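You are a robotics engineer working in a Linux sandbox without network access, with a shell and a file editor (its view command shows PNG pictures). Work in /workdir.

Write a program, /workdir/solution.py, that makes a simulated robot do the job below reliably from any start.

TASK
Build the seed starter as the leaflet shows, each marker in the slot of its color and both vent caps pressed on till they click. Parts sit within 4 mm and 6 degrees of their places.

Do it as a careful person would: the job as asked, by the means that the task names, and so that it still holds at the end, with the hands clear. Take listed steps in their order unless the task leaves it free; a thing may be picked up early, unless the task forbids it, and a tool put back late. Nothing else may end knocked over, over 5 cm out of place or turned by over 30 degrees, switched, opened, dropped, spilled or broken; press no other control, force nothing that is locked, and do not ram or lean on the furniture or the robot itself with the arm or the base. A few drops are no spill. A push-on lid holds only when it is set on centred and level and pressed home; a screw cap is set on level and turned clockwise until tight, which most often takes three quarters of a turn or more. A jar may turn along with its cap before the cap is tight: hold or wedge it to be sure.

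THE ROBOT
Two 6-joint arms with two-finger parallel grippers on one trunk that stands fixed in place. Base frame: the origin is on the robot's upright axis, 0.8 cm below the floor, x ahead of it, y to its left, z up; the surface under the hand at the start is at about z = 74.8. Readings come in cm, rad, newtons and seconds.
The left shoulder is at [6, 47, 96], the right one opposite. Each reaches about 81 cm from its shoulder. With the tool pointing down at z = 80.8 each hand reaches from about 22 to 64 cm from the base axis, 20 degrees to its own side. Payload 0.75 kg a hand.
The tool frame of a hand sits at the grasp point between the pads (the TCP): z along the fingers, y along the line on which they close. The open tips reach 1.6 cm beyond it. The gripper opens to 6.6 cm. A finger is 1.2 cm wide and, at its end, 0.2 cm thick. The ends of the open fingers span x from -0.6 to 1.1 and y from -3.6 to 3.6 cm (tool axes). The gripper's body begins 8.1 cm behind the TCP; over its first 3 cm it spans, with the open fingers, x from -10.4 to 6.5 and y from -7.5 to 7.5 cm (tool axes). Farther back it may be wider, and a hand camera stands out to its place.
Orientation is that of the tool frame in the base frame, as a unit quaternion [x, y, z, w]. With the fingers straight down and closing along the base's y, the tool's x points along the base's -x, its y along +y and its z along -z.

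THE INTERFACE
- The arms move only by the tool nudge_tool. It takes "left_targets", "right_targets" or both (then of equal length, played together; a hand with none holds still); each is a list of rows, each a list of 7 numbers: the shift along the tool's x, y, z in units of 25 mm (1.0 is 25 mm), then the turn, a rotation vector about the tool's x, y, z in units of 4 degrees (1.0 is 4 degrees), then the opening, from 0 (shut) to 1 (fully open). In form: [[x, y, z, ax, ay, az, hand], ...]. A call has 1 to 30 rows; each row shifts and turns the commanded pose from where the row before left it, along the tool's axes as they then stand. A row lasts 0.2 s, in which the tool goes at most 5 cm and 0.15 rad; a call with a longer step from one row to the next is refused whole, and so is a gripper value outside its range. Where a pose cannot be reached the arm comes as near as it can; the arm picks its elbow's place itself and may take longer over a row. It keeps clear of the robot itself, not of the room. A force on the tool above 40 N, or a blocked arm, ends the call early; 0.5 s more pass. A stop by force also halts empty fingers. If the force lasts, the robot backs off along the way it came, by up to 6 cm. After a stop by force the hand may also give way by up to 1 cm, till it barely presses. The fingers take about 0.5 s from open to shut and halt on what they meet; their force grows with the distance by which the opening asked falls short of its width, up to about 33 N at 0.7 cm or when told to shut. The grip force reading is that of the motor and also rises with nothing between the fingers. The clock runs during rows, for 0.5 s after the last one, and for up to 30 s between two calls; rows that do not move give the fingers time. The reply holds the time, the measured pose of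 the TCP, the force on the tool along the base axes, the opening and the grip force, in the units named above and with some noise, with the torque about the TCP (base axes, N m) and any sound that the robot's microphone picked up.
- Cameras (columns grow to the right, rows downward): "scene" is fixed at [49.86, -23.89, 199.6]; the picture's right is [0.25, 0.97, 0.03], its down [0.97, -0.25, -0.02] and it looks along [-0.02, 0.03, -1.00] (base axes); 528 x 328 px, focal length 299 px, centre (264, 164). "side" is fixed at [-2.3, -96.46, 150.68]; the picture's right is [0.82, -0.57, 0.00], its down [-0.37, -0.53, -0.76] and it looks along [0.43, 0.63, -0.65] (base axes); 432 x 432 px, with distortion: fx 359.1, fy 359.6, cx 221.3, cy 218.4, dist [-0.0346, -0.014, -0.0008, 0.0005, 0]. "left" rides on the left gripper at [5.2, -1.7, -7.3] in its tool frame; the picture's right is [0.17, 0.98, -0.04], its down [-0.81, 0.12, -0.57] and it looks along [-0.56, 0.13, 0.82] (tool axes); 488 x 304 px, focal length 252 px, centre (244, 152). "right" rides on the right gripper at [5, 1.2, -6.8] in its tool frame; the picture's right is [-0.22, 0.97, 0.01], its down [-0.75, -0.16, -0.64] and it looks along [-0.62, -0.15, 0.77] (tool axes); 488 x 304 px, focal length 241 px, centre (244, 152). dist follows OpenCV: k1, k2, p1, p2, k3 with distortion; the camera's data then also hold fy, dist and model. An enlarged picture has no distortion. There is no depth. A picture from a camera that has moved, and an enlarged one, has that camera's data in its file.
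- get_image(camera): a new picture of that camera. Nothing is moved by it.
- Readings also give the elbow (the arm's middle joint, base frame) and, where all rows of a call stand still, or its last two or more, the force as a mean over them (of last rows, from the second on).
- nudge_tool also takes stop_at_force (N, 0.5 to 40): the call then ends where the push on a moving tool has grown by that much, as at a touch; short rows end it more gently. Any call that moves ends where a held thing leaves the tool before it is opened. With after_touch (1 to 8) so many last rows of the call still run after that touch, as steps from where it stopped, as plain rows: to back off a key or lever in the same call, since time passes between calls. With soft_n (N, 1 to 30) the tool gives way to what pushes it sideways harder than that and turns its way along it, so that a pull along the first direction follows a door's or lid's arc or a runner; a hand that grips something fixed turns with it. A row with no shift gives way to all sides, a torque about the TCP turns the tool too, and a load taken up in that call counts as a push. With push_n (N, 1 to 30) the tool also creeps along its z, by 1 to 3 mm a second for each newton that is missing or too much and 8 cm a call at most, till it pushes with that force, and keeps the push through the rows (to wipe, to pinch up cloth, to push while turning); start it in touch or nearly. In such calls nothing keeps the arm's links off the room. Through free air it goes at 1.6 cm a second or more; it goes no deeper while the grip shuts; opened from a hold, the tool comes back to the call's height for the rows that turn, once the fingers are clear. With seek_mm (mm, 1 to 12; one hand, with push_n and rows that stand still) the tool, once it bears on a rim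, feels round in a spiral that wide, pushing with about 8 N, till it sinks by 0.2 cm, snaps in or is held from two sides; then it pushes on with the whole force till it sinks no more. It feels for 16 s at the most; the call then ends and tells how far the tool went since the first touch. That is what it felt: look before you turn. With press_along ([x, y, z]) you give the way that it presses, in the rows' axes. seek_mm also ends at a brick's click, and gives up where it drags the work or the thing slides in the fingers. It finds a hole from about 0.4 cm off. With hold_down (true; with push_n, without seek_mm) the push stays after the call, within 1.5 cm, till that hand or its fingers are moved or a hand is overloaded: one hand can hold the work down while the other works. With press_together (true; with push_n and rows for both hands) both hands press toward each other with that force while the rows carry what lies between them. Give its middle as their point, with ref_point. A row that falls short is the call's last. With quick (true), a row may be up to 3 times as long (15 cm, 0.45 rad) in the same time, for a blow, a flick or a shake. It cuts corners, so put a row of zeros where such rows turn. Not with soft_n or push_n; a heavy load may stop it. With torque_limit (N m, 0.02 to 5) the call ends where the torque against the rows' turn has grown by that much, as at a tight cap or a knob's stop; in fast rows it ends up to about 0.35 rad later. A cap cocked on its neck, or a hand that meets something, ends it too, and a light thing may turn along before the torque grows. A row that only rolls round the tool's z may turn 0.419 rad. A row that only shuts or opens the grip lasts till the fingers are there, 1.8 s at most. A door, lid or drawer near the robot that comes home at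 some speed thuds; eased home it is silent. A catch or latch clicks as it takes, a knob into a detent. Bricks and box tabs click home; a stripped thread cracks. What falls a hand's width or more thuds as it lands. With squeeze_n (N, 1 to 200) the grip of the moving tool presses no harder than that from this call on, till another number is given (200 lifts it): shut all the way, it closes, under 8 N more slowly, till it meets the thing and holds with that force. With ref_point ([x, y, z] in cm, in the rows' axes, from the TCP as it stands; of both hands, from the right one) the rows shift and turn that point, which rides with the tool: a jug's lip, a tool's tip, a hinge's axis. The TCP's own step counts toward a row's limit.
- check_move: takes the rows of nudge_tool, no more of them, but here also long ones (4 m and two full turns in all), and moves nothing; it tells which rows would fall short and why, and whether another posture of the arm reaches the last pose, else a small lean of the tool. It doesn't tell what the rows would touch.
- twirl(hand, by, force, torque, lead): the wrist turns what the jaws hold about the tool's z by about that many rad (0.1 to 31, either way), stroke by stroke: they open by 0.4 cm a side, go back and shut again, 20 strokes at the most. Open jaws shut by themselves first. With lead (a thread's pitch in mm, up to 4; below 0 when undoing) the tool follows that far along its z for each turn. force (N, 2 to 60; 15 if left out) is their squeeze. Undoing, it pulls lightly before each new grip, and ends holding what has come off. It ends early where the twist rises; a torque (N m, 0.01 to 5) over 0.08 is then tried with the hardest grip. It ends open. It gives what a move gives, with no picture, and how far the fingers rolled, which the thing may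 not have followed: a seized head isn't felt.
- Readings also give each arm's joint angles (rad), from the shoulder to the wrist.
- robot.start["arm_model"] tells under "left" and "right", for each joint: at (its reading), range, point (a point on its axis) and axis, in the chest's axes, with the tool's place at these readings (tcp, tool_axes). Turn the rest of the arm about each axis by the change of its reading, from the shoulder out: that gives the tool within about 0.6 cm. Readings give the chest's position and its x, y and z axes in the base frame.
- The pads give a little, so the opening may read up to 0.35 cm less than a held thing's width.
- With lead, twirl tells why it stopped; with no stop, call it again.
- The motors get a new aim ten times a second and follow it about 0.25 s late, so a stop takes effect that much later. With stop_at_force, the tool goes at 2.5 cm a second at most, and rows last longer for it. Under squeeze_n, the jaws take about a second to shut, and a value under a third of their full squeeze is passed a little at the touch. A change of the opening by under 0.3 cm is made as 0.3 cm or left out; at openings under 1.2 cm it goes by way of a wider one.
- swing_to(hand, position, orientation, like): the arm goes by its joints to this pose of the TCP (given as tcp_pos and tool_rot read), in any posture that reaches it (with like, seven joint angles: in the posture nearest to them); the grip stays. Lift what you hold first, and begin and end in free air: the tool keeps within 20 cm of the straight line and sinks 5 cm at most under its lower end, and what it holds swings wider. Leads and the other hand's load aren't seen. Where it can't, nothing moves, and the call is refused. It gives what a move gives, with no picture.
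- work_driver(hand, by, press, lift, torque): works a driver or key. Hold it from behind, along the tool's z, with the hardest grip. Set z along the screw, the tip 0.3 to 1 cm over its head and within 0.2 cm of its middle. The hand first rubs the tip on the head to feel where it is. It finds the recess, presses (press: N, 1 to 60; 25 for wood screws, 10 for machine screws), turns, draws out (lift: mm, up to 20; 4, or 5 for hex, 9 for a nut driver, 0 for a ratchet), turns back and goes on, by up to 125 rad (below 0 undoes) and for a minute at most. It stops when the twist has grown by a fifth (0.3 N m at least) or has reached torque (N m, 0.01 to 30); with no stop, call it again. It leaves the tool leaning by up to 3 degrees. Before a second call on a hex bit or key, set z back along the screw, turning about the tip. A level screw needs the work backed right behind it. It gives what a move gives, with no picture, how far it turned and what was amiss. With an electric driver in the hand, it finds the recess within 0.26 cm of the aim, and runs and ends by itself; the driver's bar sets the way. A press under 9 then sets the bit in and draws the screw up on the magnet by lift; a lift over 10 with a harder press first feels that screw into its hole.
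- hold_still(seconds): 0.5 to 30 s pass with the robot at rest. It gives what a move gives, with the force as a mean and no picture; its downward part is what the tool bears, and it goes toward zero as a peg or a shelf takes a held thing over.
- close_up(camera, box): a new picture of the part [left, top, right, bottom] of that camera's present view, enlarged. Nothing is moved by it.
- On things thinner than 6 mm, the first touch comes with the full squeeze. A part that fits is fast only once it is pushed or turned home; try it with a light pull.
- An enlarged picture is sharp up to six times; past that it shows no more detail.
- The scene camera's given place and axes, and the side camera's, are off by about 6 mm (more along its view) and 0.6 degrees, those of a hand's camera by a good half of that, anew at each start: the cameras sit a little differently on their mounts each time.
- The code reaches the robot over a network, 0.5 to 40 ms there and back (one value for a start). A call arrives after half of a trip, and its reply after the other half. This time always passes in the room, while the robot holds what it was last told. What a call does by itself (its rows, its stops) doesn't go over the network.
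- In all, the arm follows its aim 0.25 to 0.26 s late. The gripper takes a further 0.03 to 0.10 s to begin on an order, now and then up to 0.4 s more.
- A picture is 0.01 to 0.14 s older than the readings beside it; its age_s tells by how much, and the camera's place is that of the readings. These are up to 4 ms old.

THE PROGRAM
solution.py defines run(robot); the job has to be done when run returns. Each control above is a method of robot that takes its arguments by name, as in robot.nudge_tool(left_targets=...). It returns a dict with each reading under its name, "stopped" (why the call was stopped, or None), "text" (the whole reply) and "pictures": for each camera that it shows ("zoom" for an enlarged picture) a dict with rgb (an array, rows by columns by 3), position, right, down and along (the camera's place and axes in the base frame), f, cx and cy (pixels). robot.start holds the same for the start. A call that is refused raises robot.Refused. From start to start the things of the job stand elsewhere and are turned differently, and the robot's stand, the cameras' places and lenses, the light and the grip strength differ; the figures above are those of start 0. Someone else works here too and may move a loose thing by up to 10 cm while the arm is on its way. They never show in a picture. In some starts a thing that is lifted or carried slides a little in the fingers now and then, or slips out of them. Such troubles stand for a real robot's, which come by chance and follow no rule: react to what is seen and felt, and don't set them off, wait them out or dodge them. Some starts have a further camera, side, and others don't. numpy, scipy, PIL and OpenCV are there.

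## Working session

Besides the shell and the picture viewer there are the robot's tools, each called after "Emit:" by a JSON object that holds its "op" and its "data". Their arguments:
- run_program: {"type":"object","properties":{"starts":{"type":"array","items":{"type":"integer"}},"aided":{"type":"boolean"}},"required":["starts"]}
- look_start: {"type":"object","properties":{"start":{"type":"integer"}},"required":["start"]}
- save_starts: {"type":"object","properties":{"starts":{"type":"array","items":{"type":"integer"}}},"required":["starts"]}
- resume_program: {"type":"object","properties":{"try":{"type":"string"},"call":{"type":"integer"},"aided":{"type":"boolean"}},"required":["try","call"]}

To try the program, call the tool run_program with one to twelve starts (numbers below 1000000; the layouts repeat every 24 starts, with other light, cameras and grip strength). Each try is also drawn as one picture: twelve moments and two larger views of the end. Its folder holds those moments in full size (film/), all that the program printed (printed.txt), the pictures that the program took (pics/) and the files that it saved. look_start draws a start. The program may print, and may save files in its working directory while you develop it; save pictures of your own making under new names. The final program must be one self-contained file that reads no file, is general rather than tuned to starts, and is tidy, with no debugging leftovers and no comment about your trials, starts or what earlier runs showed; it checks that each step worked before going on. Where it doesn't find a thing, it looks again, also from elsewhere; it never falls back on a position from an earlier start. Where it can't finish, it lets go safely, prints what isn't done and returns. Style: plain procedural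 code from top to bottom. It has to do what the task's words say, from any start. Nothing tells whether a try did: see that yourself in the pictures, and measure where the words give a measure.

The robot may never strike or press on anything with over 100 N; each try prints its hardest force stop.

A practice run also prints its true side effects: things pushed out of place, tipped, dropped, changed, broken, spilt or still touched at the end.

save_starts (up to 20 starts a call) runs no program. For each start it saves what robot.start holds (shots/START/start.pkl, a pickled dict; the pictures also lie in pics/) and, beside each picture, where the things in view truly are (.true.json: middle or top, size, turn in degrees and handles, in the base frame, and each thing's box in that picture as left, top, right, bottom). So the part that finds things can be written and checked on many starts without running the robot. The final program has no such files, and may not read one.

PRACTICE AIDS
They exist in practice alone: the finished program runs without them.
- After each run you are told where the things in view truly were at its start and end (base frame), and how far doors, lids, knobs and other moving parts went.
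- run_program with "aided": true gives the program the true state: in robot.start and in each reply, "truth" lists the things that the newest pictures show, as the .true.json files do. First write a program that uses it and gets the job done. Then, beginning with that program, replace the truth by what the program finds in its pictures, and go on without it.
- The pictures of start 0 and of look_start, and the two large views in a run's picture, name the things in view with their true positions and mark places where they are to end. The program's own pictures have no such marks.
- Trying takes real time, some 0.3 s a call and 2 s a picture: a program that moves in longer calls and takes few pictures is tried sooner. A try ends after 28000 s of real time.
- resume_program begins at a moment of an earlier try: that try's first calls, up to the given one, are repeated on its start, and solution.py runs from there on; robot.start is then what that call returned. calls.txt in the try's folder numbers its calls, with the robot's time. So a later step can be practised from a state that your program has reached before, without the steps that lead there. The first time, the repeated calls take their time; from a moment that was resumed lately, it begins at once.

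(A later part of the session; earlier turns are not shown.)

```bash
cd /workdir && wc -l src/*.py solution.py && cat mk s t && cat src/z_log.py
```

```text
   276 src/a_motion.py
   148 src/b_shapes.py
   213 src/c_vision.py
   185 src/d_survey.py
   366 src/e_plan.py
    53 src/f_travel.py
   200 src/g_look.py
   116 src/h_calib.py
   472 src/i_job.py
    17 src/y_run.py
   107 src/z_log.py
  2153 solution.py
  4306 total
#!/bin/bash
# mk [RUN_START CALL]: with arguments, the program resumes from the world noted at that call
cd /workdir; cat src/[a-y]_*.py src/z_log.py > solution.py
if [ -n "$1" ]; then python3 - "$@" >> solution.py <<'P'
import sys,pickle,zlib,base64
L=pickle.load(open('/workdir/runs/%s/log.pkl'%sys.argv[1].replace('_','_start'),'rb'))
w=[w for n,w in L['worlds'] if n==int(sys.argv[2])][-1]
sc=dict(L['start']['pictures']['scene']);sc['rgb']=sc['rgb']*0
print('_RES=%r'%base64.b64encode(zlib.compress(pickle.dumps((w,sc,L['start']['arm_model'])))))
print('''_w,_sc,_am=_pickle.loads(__import__('zlib').decompress(__import__('base64').b64decode(_RES)))
_G['start']=dict(pictures=dict(scene=_sc),arm_model=_am)
def get_bearings(world):
    w=_pickle.loads(_w);world['scene']['place']=w.pop('eye');_G['world']=world
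    for a,b in zip(world['arms'],w.pop('arms')):a.update(b);take_readings(a,a['robot'].start);a['view']=dict(make_picture(a['robot'].get_image(camera=a['side'])['pictures'][a['side']]),place=a['mount'])
    world.update(w);map_room(world,None);world['top']=widened(paint(np.zeros(MAP_CELLS,np.uint8),world['corners'],1),.6);return True''')
P
fi
python3 -m pyflakes solution.py 2>/dev/null | grep -v "redefinition\|_" | head; python3 -c "import ast;ast.parse(open('/workdir/solution.py').read())"
#!/usr/bin/env python3
"""s RUN : one paragraph per start"""
import sys,glob,re
for d in sorted(glob.glob('/workdir/runs/%s*'%sys.argv[1].replace('_','_start')) if '_' not in sys.argv[1] else ['/workdir/runs/'+sys.argv[1].replace('_','_start')],key=lambda d:int(d.split('start')[1])):
    if not __import__('os').path.exists(d+'/trace.txt'):continue
    o=[d.split('start')[1]+':']
    for l in open(d+'/trace.txt'):
        w=l.split()
        if len(w)<2:continue
        if w[1]=='PICK' and w[2]!='FAILED':o.append(' '+w[2][:3]+w[3][0].upper()+('>' if w[-1]=='None' else ''));at=w[0]
        elif w[1]=='pecks':o.append('.')
        elif w[1]=='felt':o.append('f')
        elif w[1]=='pressed':o.append('p')
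        elif w[1]=='SURVEY':o.append(' |'+('' if w[2]=='22' else w[2]))
        elif w[1]=='DROP':o.append('[DROP@%s]'%w[0])
        elif w[1]=='NOT':o.append('[nohome@%s]'%w[0])
        elif w[1]=='seated' and w[2]=='False':o.append('[unseated@%s]'%w[0])
        elif 'FAILED' in l:o.append('[%s!@%s]'%(w[1],w[0]))
        elif 'SLID' in l:o.append('s')
        elif w[1]=='TEXT':
            if 'heard' in l:o.append('(%s)'%re.findall(r'heard: ([^|\n]*)',l)[0].strip())
            if 'left the tool' in l:o.append('[SLIP@%s]'%w[0])
            elif 'limit' in l:o.append('[%sN@%s]'%(re.findall(r'at (\d+) N',l)[0],w[0]))
            elif 'reach' in l:o.append('[reach@%s]'%w[0])
            elif not re.search('heard|sank|the (left|right) :',l):o.append('[%s@%s]'%(' '.join(w[2:12]),w[0]))
        elif w[1]=='END':o.append(' '+w[3]+'s')
        elif 'Error' in l or 'REFUSED' in l:o.append(l[:150])
    print(''.join(o),open(d+'/printed.txt').read()[:100].strip())
#!/bin/bash
# t RUN_START from-pattern [lines] [exclude]
sed -n "/${2:-CAL}/,\$p" /workdir/runs/${1/_/_start}/trace.txt | grep -v "${4:-sight}" | cut -c1-${W:-150} | head -n ${3:-60} | sed -E 's/(-?)0\.([0-9])/\1.\2/g; s/-?0\. /0 /g; s/-?0\.\]/0]/g; s/ +/ /g; s/inspect_load/load/; s/seat_from_//; s/; the commanded pose is now the measured one/ SYNC/; s/\.\]/]/g; s/([0-9])\. /\1 /g'


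import pickle as _pickle, time as _time, traceback as _tb, sys as _sys
np.set_printoptions(precision=2, suppress=True, linewidth=200)
_G = {}
class _Logged:
    def __init__(s, robot):
        s.r = robot; s.start = dict(robot.start, **_G.get('start', {})); s.Refused = robot.Refused; s.log = []; s.notes = []; s.fits = []; s.lines = []; s.worlds = []
    def __getattr__(s, name):
        def f(**kw):
            t = _time.time()
            try: r = getattr(s.r, name)(**kw)
            except s.Refused as e:
                s.log.append(dict(name=name, kw=kw, refused=str(e))); _say('REFUSED', e); raise
            rec = {k: v for k, v in r.items() if k != 'pictures'}
            rec['pictures'] = {c: {a: b for a, b in p.items() if a != 'rgb'} for c, p in r.get('pictures', {}).items()}
            s.log.append(dict(name=name, kw=kw, r=rec, dt=_time.time() - t))
            for p in r.get('pictures', {}).values(): p['id'] = len(s.log)
            if name == 'nudge_tool':
                odd = [l for l in r['text'].split('\n') if not l.startswith(('clock', 'left_', 'right_', 'chest', 'left joints', 'right joints', 'stops so'))]
                if odd: _say('  TEXT', ' | '.join(odd).replace('tool went since the first touch', '').replace('stopped in row ', 'stop ').replace(' and bears again, or is held from two sides', '')[:200])
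            return r
        return f
def _say(*a):
    L = _G['L']; L.lines.append('%d %s' % (len(L.log), ' '.join(('%.2f' % x) if isinstance(x, (float, np.floating)) else ' '.join(str(x).split()).replace('[ ', '[').replace(' ]', ']') if isinstance(x, np.ndarray) else str(x) for x in a)))
def _wrap(name):
    def deco(g):
        if name in globals():
            f = globals()[name]
            globals()[name] = lambda *a, **k: g(f, *a, **k)
    return deco
@_wrap('make_picture')
def _(f, data): return dict(f(data), id=data.get('id'))
@_wrap('locate')
def _(f, pictures, shape, T, *a, **k):
    r = f(pictures, shape, T, *a, **k)
    if pictures[0].get('id'):
        who = _sys._getframe(2).f_code.co_name; L = _G['L']
        if _G.get('quiet'): return r
        L.fits.append(dict(who=who, at=len(L.log), pics=[dict(id=p['id'], place=p['place'], screens=list(p['screens'])) for p in pictures], shape=shape, T=T, a=a, k=k, r=r))
        d = twist(inv(T) @ r['pose'])
        if who not in ('inspect_load', '<genexpr>'): _say('    fit#%d' % (len(L.fits) - 1), who, r['share'], r['count'], d[:3], np.degrees(d[3:]).round(1))
    return r
for _n in ('locate_best', 'locate_marker'):
    @_wrap(_n)
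    def _(f, p, shape, T, *a, **k):
        _G['quiet'] = 1; r = f(p, shape, T, *a, **k); _G['quiet'] = 0; who = _sys._getframe(2).f_code.co_name.replace('<genexpr>', 'confirm'); L = _G['L']; d = twist(inv(T) @ r['pose'])
        L.fits.append(dict(who=who, at=len(L.log), pics=[dict(id=p['id'], place=p['place'], screens=list(p['screens']))], shape=shape, T=T, a=a, k=k, r=r))
        _say('    fit#%d' % (len(L.fits) - 1), who, r['share'], r['count'], d[:3], np.degrees(d[3:]).round(1)); return r
@_wrap('inspect_load')
def _(f, world, arm, *a):
    h = arm['hold']; n = len(_G['L'].fits); r = f(world, arm, *a); d = twist(inv(h) @ arm['hold']); F = _G['L'].fits
    k = min(range(n, len(F)), key=lambda k: abs(F[k]['r']['pose'] - tool_at(arm) @ arm['hold']).sum())
    _say('    fit#%d' % k, 'load' if k == n else 'SLID', F[k]['r']['share'], F[k]['r']['count'], d[:3], np.degrees(d[3:]).round(1)); return r
def _snap(world):
    w = {k: v for k, v in world.items() if k not in ('robot', 'scene', 'room', 'top')}
    w['arms'] = [{k: v for k, v in a.items() if k not in ('robot', 'view')} for a in world['arms']]; w['eye'] = world['scene']['place']
    _G['L'].worlds.append((len(_G['L'].log), _pickle.dumps(w)))
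def _name(t): return t.get('colour', t['kind'])
@_wrap('survey')
def _(f, world, *a):
    old = {id(t): (t, pose_of(t)[:3, 3].copy()) for t in world['things']}
    f(world, *a); _snap(world)
    new = [_name(t) + '(%.0f,%.0f%s)' % (*pose_of(t)[:2, 3], ' lying' * int(tilt_of(pose_of(t)) > .5)) for t in world['things'] if not any(_name(o) == _name(t) and size(p - pose_of(t)[:3, 3]) < .7 for o, p in old.values())]
    _say('SURVEY', len(world['things']), *(new if old else []), *['%s z%.1f t%.2f' % (_name(t), t['pose'][2, 3] - world['table'], tilt_of(t['pose'])) for t in world['things'] if t.get('fallen')])
@_wrap('least_squares')
def _(f, *a, **k):
    r = f(*a, **k); _G['ls'] = r; return r
@_wrap('get_bearings')
def _(f, world):
    _G['world'] = world
    r = f(world); n = len(world['errors'])
    _say('CAL table', world['table'], 'scale %.4f' % world['scale'], 'prior', size(world['errors']), 'tool', world['errors'][13:16], world['errors'][32:35], 'res', size(_G['ls'].fun[n:].reshape(-1, 6)).round().astype(int))
    return r
@_wrap('pick')
def _(f, world, plan):
    t = plan['thing']; _snap(world)
    _say('PICK', _name(t), plan['arm']['side'], pose_of(t)[:2, 3].round(), 'lean', np.pi - tilt_of(plan['grip']), 'w', plan['width'], 'to', plan.get('number'))
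    r = f(world, plan); _say(' picked' if r else ' PICK FAILED', 'width', plan['arm']['width']); return r
_DROPS = {}
@_wrap('send')
def _(f, arm, aims, **k):
    t = arm['load']
    if t and _DROPS.get(t['kind']) and len(aims) > 11 and _sys._getframe(3).f_code.co_name == 'cross_over' and not t.get('was') and arm['width'] > .4:
        t['was'] = 1
        if _DROPS[t['kind']].pop(0):
            n = int(np.random.default_rng().integers(5, len(aims) - 4)); f(arm, aims[:n]); _say('DROP', t['kind'], (tool_at(arm) @ arm['hold'])[:3, 3].round())
            arm['opening'] = min(6.6, arm['gauge'] + 1); f(arm, aims[n:n + 3]); arm['opening'] = 0; f(arm, [arm['aim']] * 4); return False
    r = f(arm, aims, **k); _G['L'].log[-1].update(aim=aims[-1], q=arm['q']); return r
for _n in ('place', 'set_down', 'slide', 'press_home'):
    @_wrap(_n)
    def _(f, *a, _n=_n):
        r = f(*a); _say(' ' + _n, 'ok' if r else 'FAILED'); return r
_run = run
def run(robot):
    L = _G['L'] = _Logged(robot); t0 = _time.time()
    try:
        _run(L)
        w = _G['world']; look_down(w, w['arms'][0], pose_of(all_of(w, 'reservoir')[0])[:3, 3] + 8 * UP)
    except Exception:
        _say(_tb.format_exc()[-900:]); print(_tb.format_exc()[-500:])
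    finally:
        _say('END real %.0f cpu %.0f' % (_time.time() - t0, _time.process_time()))
        if 'world' in _G: _snap(_G['world'])
        st = dict(L.start); st['pictures'] = {c: dict(p) for c, p in st['pictures'].items()}
        _pickle.dump(dict(log=L.log, notes=L.notes, fits=L.fits, worlds=L.worlds, start=st), open('log.pkl', 'wb'))
        open('trace.txt', 'w').write('\n'.join(L.lines) + '\n')
```

```bash
cd /workdir && cat src/i_job.py
```

```text
# ---------------------------------------------------------------- taking and setting parts

SQUEEZE = {"pot": 20}
# How far above its seat a part may come to rest and still be in, and the offsets of one try after another.
GAPS = {"leg": 0.4, "deck": 0.35, "pot": 1.4, "marker": 0.7, "dome": 0.22, "cap": 0.4}
SCATTER = 0.1 * np.array([(0, 0), (0, 0), (1, 0), (-1, 0), (0, 0.8), (0, -0.8), (0, 0), (2, 0), (-2, 0), (1, 0.8), (-1, -0.8),
                          (-1, 0.8), (1, -0.8), (3, 0), (-3, 0), (0, 1.6), (0, -1.6)])
STIFFNESS = np.array([43, 280, 227, 10, 80, 10]) * 100.0


def spot(world, arm, thing, radius):
    """Measure a loose thing with the hand's camera. Tells whether it is there."""
    T, kind = thing["pose"], thing["kind"]
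    round_one = kind in AMOUNTS and tilt_of(T) < 0.2
    rise, tilt = (radius, radius / 10) if thing.get("fallen") else (0.3 if kind in LARGE else 0.12, 0.06 if kind == "marker" else 0.006)
    slack = (radius, radius, rise, tilt, tilt, 0.002 if round_one else 0.08)
    picture, shape = look(world, arm)[0], shape_of(world, thing)
    if kind == "marker":
        found = locate_marker(picture, showing(world, thing), T, *((1.5, 1.5) if radius > 1 else (0, 0.75)))
    else:
        turns = np.linspace(-0.04, 0.04, 5) * radius if kind in LARGE else (0.0,)
        found = locate_best(picture, shiny(shape) if radius < 1 else shape, T, slack, (radius / 3, radius), turns=turns,
                            pivot=pose(carry(T, (kind == "pot") * 4 * UP)))
    if found["share"] > 0.45:
        thing["pose"] = found["pose"]
    return found["share"] > 0.45


def holding(arm, give=0.6):
    return arm["width"] > max(arm["gauge"] - give, 0.25 * arm["gauge"])


def clicked(arm):
    return arm["sounds"][-1:] not in ([], ["pop"])


def inspect_load(world, arm, pictures, sunk=False):
    """Measure how the load sits in the fingers; from then on it hides what lies behind it in these pictures."""
    tool, shape = tool_at(arm), shiny((showing if sunk else shape_of)(world, arm["load"]))
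    pinch, slack = tool @ pose(PINCH), np.array([0.08, 0.025, 0.06, 0.012, 0.05, 0.012])
    found = locate(pictures, shape, tool @ arm["hold"], slack, pivot=pinch)
    if arm["load"]["kind"] != "marker":
        slid = locate(pictures, shape, tool @ arm["hold"], 5 * slack, 1.2, np.arange(-0.4, 0.41, 0.05), 1, pinch)
        found = slid if slid["share"] > 0.65 and slid["count"] * slid["share"] > 1.4 * found["count"] * found["share"] else found
    elif not sunk:
        swung = [locate(pictures, shape, pinch @ swivel(turn, 1) @ pose(-PINCH) @ arm["hold"], slack, pivot=pinch) for turn in np.arange(-0.56, 0.6, 0.08)]
        found = max([found] + [other for other in swung if merit(other) > 1.05 * merit(found) + 2], key=merit)
    if found["share"] > 0.4:
        arm["hold"] = inv(tool) @ found["pose"]
    for picture in pictures:
        hide(picture, shape, tool @ arm["hold"])


def relax(arm):
    """Let the motors aim at where the joints are, so that the hand presses on nothing."""
    arm["direction"] = 0
    send(arm, [arm["q"] + lead(arm, arm["q"], 0)] * 2)


def press(arm, force):
    """Aim the motors so far beyond where the joints are that the pinch bears down with this force."""
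    nudged = carry_all(forward(arm, arm["q"] + 1e-3 * np.eye(6)), PINCH[None])[:, 0]
    give = -force * (nudged - carry(forward(arm, arm["q"]), PINCH))[:, 2] / 1e-3 / STIFFNESS
    aim = arm["q"] + lead(arm, arm["q"], np.clip(give / 0.004, -1, 1)) + give
    return send(arm, [*np.linspace(arm["aim"], aim, 7)[1:], aim])


def let_go(world, arm):
    """Open the jaws and back off; the load is noted where it was held."""
    thing, width = arm["load"], jaw_width(arm)
    relax(arm)
    if thing:
        thing["pose"], arm["load"] = tool_at(arm) @ arm["hold"], None
        world["things"].append(thing)
    set_grip(arm, width + 1.2)
    glide(arm, tool_at(arm) @ HOVER)
    return thing


def side_views(world, arm, tool, asides):
    """Tool poses beside this one, from which the camera sees what is between the jaws from the side."""
    heights, points = height_maps(world)[1], hand_points(world, arm)
    views = [tool @ pose((0, aside, -abs(aside) / 3)) for aside in asides]
    views = [raised(view, max(0, 0.8 - headroom(heights, view, points))) for view in views]
    return [view for view in views if np.isfinite(strain(arm, view))] or [tool]


def pick(world, plan):
    arm, thing, grip = plan["arm"], plan["thing"], plan["grip"]
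    arm["opening"] = min(plan["width"] + 1.8, FULL_OPENING)
    asides = (4, -4, 2, -2) if thing["kind"] == "marker" else ()
    if not travel(world, arm, side_views(world, arm, thing["pose"] @ grip @ HOVER, asides)[0]):
        return False
    for distance, radius in ((1.8, 2.0), (0.0, 0.5)):
        if not spot(world, arm, thing, radius):
            world["vacant"].append(thing["pose"])
            if not (built_on(world, thing) or thing.get("fallen")):
                forget(world, thing)
            return False
        if asides and distance:
            glide(arm, thing["pose"] @ grip @ HOVER)
        settle(arm, thing["pose"] @ grip @ pose(-distance * UP), 0.2 + distance / 10)
    set_grip(arm, 0.0, SQUEEZE.get(thing["kind"], 200))
    arm["gauge"] = plan["width"]
    if not holding(arm) or arm["width"] > arm["gauge"] + 0.3:
        let_go(world, arm)
        return False
    hold = inv(tool_at(arm)) @ thing["pose"]
    arm.update(load=thing, sounds=[], hold=pose(-carry(hold @ grip, PINCH) * [0, 1, 0]) @ hold)
    forget(world, thing)
    thing["fallen"] = False
    world["racked"] = [colour for colour in world["racked"] if colour != thing.get("colour")]
    return True


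def best_turn(world, arm, T, lift):
    """Among the poses that are like T for the load, the one to which this arm can best bring it as it is held."""
    options = T @ symmetries(arm["load"]["kind"])
    poses = options @ inv(arm["hold"])
    cost = hand_cost(arm, height_maps(world), poses, arm["gauge"] + 0.8, lift).clip(0, 20) + 20 * shortfall(arm, poses)
    return options[(cost + size(turn_of(inv(tool_at(arm)) @ poses)) / 10).argmin()]


def set_down(world, arm, T):
    """Stand the load on the table."""
    T = best_turn(world, arm, T, 3)
    if not (travel(world, arm, raised(T, 1.5) @ inv(arm["hold"])) and holding(arm, np.inf)):
        return False
    inspect_load(world, arm, look(world, arm))
    settle(arm, raised(T, 1) @ inv(arm["hold"]), 0.3)
    shift(arm, -(gap_to(arm, T) + 0.25) * UP)
    _say('   set', gap_to(arm, T), arm["force"].round())
    let_go(world, arm)["pose"] = T
    return True


def mouth_shape(world, thing):
    makers = {"leg": socket_shape, "pot": hole_shape, "cap": ring_shape}
    shape = slot_shape(thing["colour"]) if thing["kind"] == "marker" else makers[thing["kind"]]()
    return moved(shape, flat(0, 0, -SEATS[thing["kind"]][2] * world["scale"]), world["scale"])


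def spot_host(world, picture, host, seat):
    """Measure with a hand's camera the part that has this seat. Gives its level pose as that arm sees it, or None."""
    T = pose_of(host)
    hide_built(world, picture, host)
    found = locate_best(picture, with_pots(world, host), T, (1, 1, 0.2, 0.008, 0.008, 0.03), (0, 0.6, 1.5), pivot=T @ pose(seat[:3, 3]))
    return flat(*carry(found["pose"], seat[:3, 3]), yaw_of(found["pose"])) @ pose(-seat[:3, 3]) if found["share"] > 0.4 else None


def seat_from_hand(world, arm, host, seat, sunk=False):
    """Measure a small load and its seat with the hand's camera. Gives the seat's pose as this arm sees it, or None."""
    thing = arm["load"]
    wide, near = look(world, arm, carry(pose_of(host) @ seat, (SEATS[thing["kind"]][3] + 0.8) * UP))
    unscreened = dict(near, screens=[])
    inspect_load(world, arm, [wide, near], sunk)
    T = spot_host(world, wide, host, seat)
    if T is None:
        return None
    put(host, raised(T, (pose_of(host) - T)[2, 3]))
    hide_built(world, near, host)
    mouth = mouth_shape(world, thing)
    found = locate([near], mouth, T @ seat, (0.1, 0.1, 0.04, 0.001, 0.001, 0.003))
    target = found["pose"] if found["share"] > 0.5 else T @ seat
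    gaping = sunk and thing["kind"] == "marker" and locate([unscreened], mouth[-1:], target, [0.001] * 6)["share"] > 0.6
    return None if gaping else target


def scout(world, plan):
    """A large part will hide its seat from the hand that holds it, so that hand has a look at the seat beforehand."""
    arm, host = plan["arm"], host_for(world, plan["thing"]["kind"])
    views = raised(plan["place"] @ symmetries(plan["thing"]["kind"]) @ plan["grip"], 2) @ HOVER
    view = views[strain(arm, views).argmin()]
    view = next((T for T in (view @ pose((4, 0, -5)), view @ pose((2, 0, -2))) if np.isfinite(strain(arm, T))), view)
    T = spot_host(world, look(world, arm)[0], host, np.eye(4)) if travel(world, arm, view) else None
    arm["offset"] = np.eye(4) if T is None else T @ inv(pose_of(host))


def seat_from_above(world, arm, host, seat):
    """Measure a large load, and make sure from above that its seat has stayed. Gives the seat's pose as this arm sees it, or None."""
    inspect_load(world, arm, look(world, arm))
    held, before = tool_at(arm) @ arm["hold"], pose_of(host)
    picture = look_down(world, arm, before[:3, 3])
    hide(picture, [dict(part, corners=part["corners"] * 1.04) for part in shape_of(world, arm["load"])], held)
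    if not recheck(world, picture, host):
        return None
    if apart(before, pose_of(host)) < 0.4:
        put(host, before)
    return arm["offset"] @ pose_of(host) @ seat


def seat_through_dome(world, arm, host, seat):
    """Measure the held dome and, through it, the rims of the pots. Gives the seat's pose as this arm sees it."""
    picture = look(world, arm)[0]
    veiled = dict(picture, screens=list(picture["screens"]), tones={tone: 4 * likeness(picture, tone) for tone in ("clay", "dark")})
    inspect_load(world, arm, [picture])
    hide(veiled, [part for part in shape_of(world, arm["load"]) if part["tone"] == "green"], tool_at(arm) @ arm["hold"])
    found = locate_best(veiled, pot_rims(world, host), arm["offset"] @ pose_of(host), (0.4, 0.4, 0.05, 0.002, 0.002, 0.002), (0, 0.7))
    if found["share"] > 0.25:
        arm["offset"] = found["pose"] @ inv(pose_of(host))
    return arm["offset"] @ pose_of(host) @ seat


def gap_to(arm, target):
    return (tool_at(arm) @ arm["hold"] - target)[2, 3]


def feel_in(arm, force):
    """Push down and feel around until the load sinks into its seat."""
    send(arm, [arm["aim"]] * 3, push_n=force, seek_mm=3, press_along=(-tool_at(arm)[2, :3]).tolist())


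def miss_of(arm, target):
    return twist(inv(target) @ tool_at(arm) @ arm["hold"])


def home_in(world, arm, foot, mouth, tolerance):
    """Bring the foot, a pose in the tool's frame, a little way through the mouth.

    The hand comes down again and again along one slanting way, on which no joint turns back, till it stops right over the mouth.
    """
    goal = mouth @ inv(foot)
    reach = carry(goal, -arm["links"][2] * UP) - arm["shoulder"]
    outward = unit(reach * [1, 1, 0])
    sinking = outward * max(0, reach[2]) / size(reach[:2]) - UP
    way, drift = sinking + (outward + np.cross(UP, outward)) / 3, sinking + 0.12 * outward
    if not step_over(world, arm, pose(-1.3 * sinking) @ goal):
        return False
    for attempt, height in enumerate([0.8] + [0.35] * 11):
        start, *path = (angles_for(arm, pose(-height * drift - back * way) @ goal) for back in (0, 0.5, 1, 1, 0.67, 0.33, 0))
        if not follow(arm, path, start=start):
            return False
        left = (tool_at(arm) @ foot - mouth)[:3, 3]
        if size(left + left[2] * drift) < tolerance + 0.005 * attempt and 0.1 < left[2] < 0.6:
            done = shift(arm, (left[2] + 0.55) * sinking)
            _say('   pecks', attempt + 1, 'bite', twist(inv(mouth) @ tool_at(arm) @ foot)[:3], arm["force"].round())
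            return done
        if attempt > 1 and size(left) > 1.2:
            break
    _say('   NOT HOMED', attempt, left)
    return False


def lower_into(world, arm, target):
    """Set the load into its seat; if it lands on the rim, feel for the way in. Tells whether it is down."""
    kind = arm["load"]["kind"]
    depth = SEATS[kind][3] * world["scale"]
    if not ((kind == "dome" or step_over(world, arm, raised(target, APPROACH[kind]) @ inv(arm["hold"])))
            and home_in(world, arm, arm["hold"], raised(target, depth), 0.15 if kind == "pot" else 0.055)):
        return False
    if gap_to(arm, target) < depth - 0.25:
        glide(arm, raised(target, DROP.get(kind, 0) - 0.4) @ inv(arm["hold"]), stride=0.7, touching=True)
        _say('   down', miss_of(arm, target)[:3], arm["force"].round())
    for attempt in range(0 if kind == "marker" else 3):
        level = gap_to(arm, target)
        if holding(arm) and not clicked(arm) and level > GAPS[kind]:
            feel_in(arm, 10)
            _say('   felt', miss_of(arm, target), arm["force"].round())
            if gap_to(arm, target) > level - 0.15:
                break
    return clicked(arm) or gap_to(arm, target) < GAPS[kind]


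def lookout(world, arm, host, seat):
    """A tool pose near the seat at which the load leaves the seat, or the part that has it, in view."""
    thing, target = arm["load"], pose_of(host) @ seat
    goal = raised(target, APPROACH[thing["kind"]]) @ inv(arm["hold"])
    x, y = np.mgrid[-7:7.1, -7:7.1:0.5].reshape(2, -1)
    offsets = carry(swivel(yaw_of(target)), np.c_[x, y, 0 * x])
    options = flat(*offsets.T) @ goal
    cost = strain(arm, options).clip(0, 4) / 4 + shortfall(arm, options) + 0.5 * failed_near(arm, options, 1.5)
    if thing["kind"] in LARGE:
        cost += size(offsets - 7 * unit((arm["shoulder"] - goal[:3, 3]) * [1, 1, 0])) / 10 - size(offsets).clip(0, 7) / 5
    else:
        view = dict(arm["view"], screens=[])
        hide(view, finger_shape(arm["gauge"], 7.5) + moved(shape_of(world, thing), arm["hold"]), np.eye(4))
        pixels = project(view, carry_all(inv(options) @ target, np.vstack([part["corners"][::3] for part in mouth_shape(world, thing)])))
        shown = np.all([within(view, pixels, 15)] + [outside(screen, pixels) > 6 for screen in view["screens"]], axis=0)
        cost += 0.08 * size(offsets) - shown.mean(1) - 0.05 * (thing["kind"] == "marker") * np.sign(seat[1, 3]) * offsets @ pose_of(host)[:3, 1]
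    goal = options[cost.argmin()]
    return raised(goal, max(0, 0.8 - headroom(height_maps(world)[1], goal, hand_points(world, arm))))


def line_up(world, arm, host, seat):
    """Hold the load near its seat and measure both. Gives the seat's pose as this arm sees it, or None."""
    target, measure = None, seat_from_above if arm["load"]["kind"] in LARGE else seat_from_hand
    for _ in range(3):
        before = pose_of(host) @ seat @ inv(arm["hold"])
        if not (holding(arm) and step_over(world, arm, lookout(world, arm, host, seat))):
            return None
        target = measure(world, arm, host, seat)
        if target is None:
            arm["failures"].append(tool_at(arm))
            recheck(world, look_down(world, arm, pose_of(host)[:3, 3]), host, 12)
        elif apart(before, target @ inv(arm["hold"])) < 1:
            break
    if target is not None and arm["load"]["kind"] == "dome":
        near = all(step_over(world, arm, raised(target, height) @ inv(arm["hold"])) for height in (APPROACH["dome"], APPROACH["dome"] - 1.2))
        target = seat_through_dome(world, arm, host, seat) if near else None
    return target


def fits(kind, miss):
    """Whether a part at this pose, relative to its seat, is down in it."""
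    edge = 10 * tilt_of(miss) if kind in LARGE else 0
    return (size(carry(miss, SEATS[kind][3] * UP)[:2]) < (0.5 if kind in ("marker", "cap") else 0.9)
            and miss[2, 3] + edge < (0.42 if kind in LARGE else 0.7) and tilt_of(miss) < 0.2)


def is_seated(world, arm, host, seat, target):
    """Before letting go, make sure by sight that the load is down in its seat."""
    kind = arm["load"]["kind"]
    if kind == "deck":
        inspect_load(world, arm, look(world, arm))
    elif kind == "dome":
        target = seat_through_dome(world, arm, host, seat)
    elif kind == "marker":
        target = seat_from_hand(world, arm, host, seat, sunk=True)
    kind in AMOUNTS or _say('   seated', target is not None and miss_of(arm, target))
    return kind in AMOUNTS or (target is not None and fits(kind, inv(target) @ tool_at(arm) @ arm["hold"]))


def gapes(world, picture, thing, T):
    """Whether the seat at T shows the edges that this part would hide if it were in."""
    mouth = mouth_shape(world, thing)
    T = locate([picture], mouth, T, (0.1, 0.1, 0.04, 0.001, 0.001, 0.003))["pose"]
    _, pixels, normals, pieces = trace(picture, mouth, T, 2)
    behind = np.any([outside(silhouette(picture, T, part["corners"]), pixels) < -2 for part in showing(world, thing)], axis=0)
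    if behind.sum() < 3:
        return True
    gaps, falls = find_edges(picture, mouth, pixels[behind], normals[behind], pieces[behind], 2)
    return np.mean((falls > SHARP_EDGE) & (abs(gaps) < 1.5)) > 0.55


def confirm(world, arm, thing, host, seat):
    """Measure a part that the hand has let go, if need be from more sides. Tells whether it is in this seat.

    Legs and caps may hardly show against what is behind them; then it is enough that their seat is covered.
    """
    kind, shape, slack = thing["kind"], shiny(showing(world, thing)), (0.3, 0.3, 0.3, 0.04, 0.04, 0.04)
    for view in side_views(world, arm, tool_at(arm), (5, -5, -2.5, 2.5) if kind == "marker" else (0, 3.5, -3.5)):
        if apart(view, tool_at(arm)) > 1 and not glide(arm, view):
            continue
        picture = look(world, arm)[0]
        unscreened = dict(picture, screens=list(picture["screens"]))
        found = max((locate_best(picture, shape, thing["pose"] @ swivel(turn, 0), slack, (0, 0.7, 1.5, 3) if kind in LARGE else (0, 0.7))
                     for turn in ((0, -0.08, 0.08) if kind == "marker" else (0,))), key=merit)
        hide(picture, shape, found["pose"])
        T = arm["offset"] @ pose_of(host) if kind in LARGE else spot_host(world, picture, host, seat)
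        if T is not None:
            miss = inv(T @ seat) @ found["pose"]
            _say('   confirm', found["share"], miss[:3, 3], tilt_of(miss))
            seen = found["share"] > 0.52 and fits(kind, miss)
            if not gapes(world, unscreened, thing, T @ seat) if kind in ("leg", "cap") else seen:
                thing["pose"] = found["pose"] if seen else raised(T @ seat, 0.2)
                return True
    return False


def press_home(world, arm, cap, host, seat):
    """Press a cap with the shut fingertips. Tells whether it has clicked and has not popped off again."""
    opening, lookout_pose = arm["opening"], tool_at(arm)
    for _ in range(3):
        tip = np.array([0.3 - np.clip(5 * lookout_pose[2, 0], -0.5, 0.5), 0, 1.6])
        top = pose(carry(cap["pose"], 1.37 * world["scale"] * UP))
        set_grip(arm, 0.0)
        if home_in(world, arm, pose(tip, -turn_of(lookout_pose)), top, 0.1):
            for force in (8, 13, 18, 23, 28, 32):
                if (force > 8 and clicked(arm)) or not press(arm, force) or carry(tool_at(arm), tip)[2] < top[2, 3] - 1.1:
                    break
                _say('   pressed', carry(tool_at(arm), tip) - top[:3, 3], arm["force"].round())
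        relax(arm)
        glide(arm, raised(tool_at(arm), 1.5))
        arm["opening"] = opening
        glide(arm, lookout_pose)
        if not confirm(world, arm, cap, host, seat) or clicked(arm):
            break
    return clicked(arm)


def note_fall(world, thing):
    thing["fallen"] = True
    world["dropped"].add(thing["kind"])


def place(world, arm, number):
    """Build the load into the seat with this number. Tells whether that worked."""
    thing, kind = arm["load"], arm["load"]["kind"]
    host, misses = host_for(world, kind), 0
    for x, y in SCATTER[:None if kind == "marker" else 11]:
        frame = raised(pose_of(host), DROP.get(kind, 0))
        seat = inv(frame) @ best_turn(world, arm, frame @ seat_poses(world, kind)[number], APPROACH[kind])
        target = line_up(world, arm, host, seat)
        if target is None:
            misses += 1
            if misses > 2 or not (holding(arm) and find_stack(world, overview(world))):
                return False
            continue
        if (lower_into(world, arm, target @ flat(x, y, 0)) and is_seated(world, arm, host, seat, target)) or not holding(arm):
            let_go(world, arm)
            done = (confirm(world, arm, thing, host, seat) or clicked(arm)) and (kind != "cap" or press_home(world, arm, thing, host, seat))
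            if not done:
                note_fall(world, thing)
            elif suits(thing, number):
                thing.update(host=host, seat=seat, number=number)
            return done
        arm["failures"].append(target @ inv(arm["hold"]))
        relax(arm)
        glide(arm, raised(tool_at(arm), max(0, APPROACH[kind] - gap_to(arm, target))), stride=0.9)
    return False


def put_back(world, arm):
    """Stand whatever the hand still holds on the nearest free spot."""
    if arm["load"] and holding(arm, np.inf):
        maps = height_maps(world)
        spots = free_spots(world, arm["load"], maps)
        poses = spots[:, None] @ symmetries(arm["load"]["kind"]) @ inv(arm["hold"])
        cost = hand_cost(arm, maps, poses, arm["gauge"] + 1.8, 3).min(1).clip(0, 20) + size((spots - tool_at(arm))[:, :2, 3]) / 30
        if len(spots) and set_down(world, arm, spots[cost.argmin()]):
            return
        if holding(arm, np.inf):
            send(arm, [angles_for(arm, raised(tool_at(arm), world["table"] + 2 - tool_at(arm)[2, 3]))], stop_at_force=12)
    if arm["load"]:
        note_fall(world, let_go(world, arm))


def slide(world, arm, way):
    """Draw the load over the table."""
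    done = follow(arm, paced(arm, np.array([tool_at(arm), *(raised(way[1:], 0.25) @ inv(arm["hold"]))]), 0.9), touching=True)
    _say('   slid', twist(inv(way[-1]) @ tool_at(arm) @ arm["hold"]), arm["force"].round())
    glide(arm, raised(tool_at(arm), -0.3), touching=True)
    thing = let_go(world, arm)
    thing["pose"] = flat(*thing["pose"][:2, 3], world["table"], yaw_of(thing["pose"]))
    survey(world)
    return done


def carry_out(world, plan):
    arm = plan["arm"]
    if plan["thing"]["kind"] in LARGE and "number" in plan:
        scout(world, plan)
    if not pick(world, plan):
        arm["failures"].append(plan["thing"]["pose"] @ plan["grip"])
        return False
    if "way" in plan:
        return slide(world, arm, plan["way"])
    done = glide(arm, raised(tool_at(arm), 2.6), stride=0.9)
    if done:
        inspect_load(world, arm, look(world, arm))
        done = place(world, arm, plan["number"]) if "number" in plan else set_down(world, arm, plan["place"])
    if not done:
        put_back(world, arm)
    return done


def fill_seats(world, kind):
    """Build in all parts of a kind. After each mishap, look everything over anew."""
    for _ in range(8):
        survey(world)
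        sited = kind not in ("leg", "deck")
        for _ in range(24 if world["stack seen"] and all_of(world, SEATS[kind][0]) else 0):
            plan = None if sited else plan_site(world)
            sited = not plan
            plan = plan or plan_next(world, kind)
            if not (plan and carry_out(world, plan)):
                break
            if not open_seats(world, kind):
                return True
    return False
```

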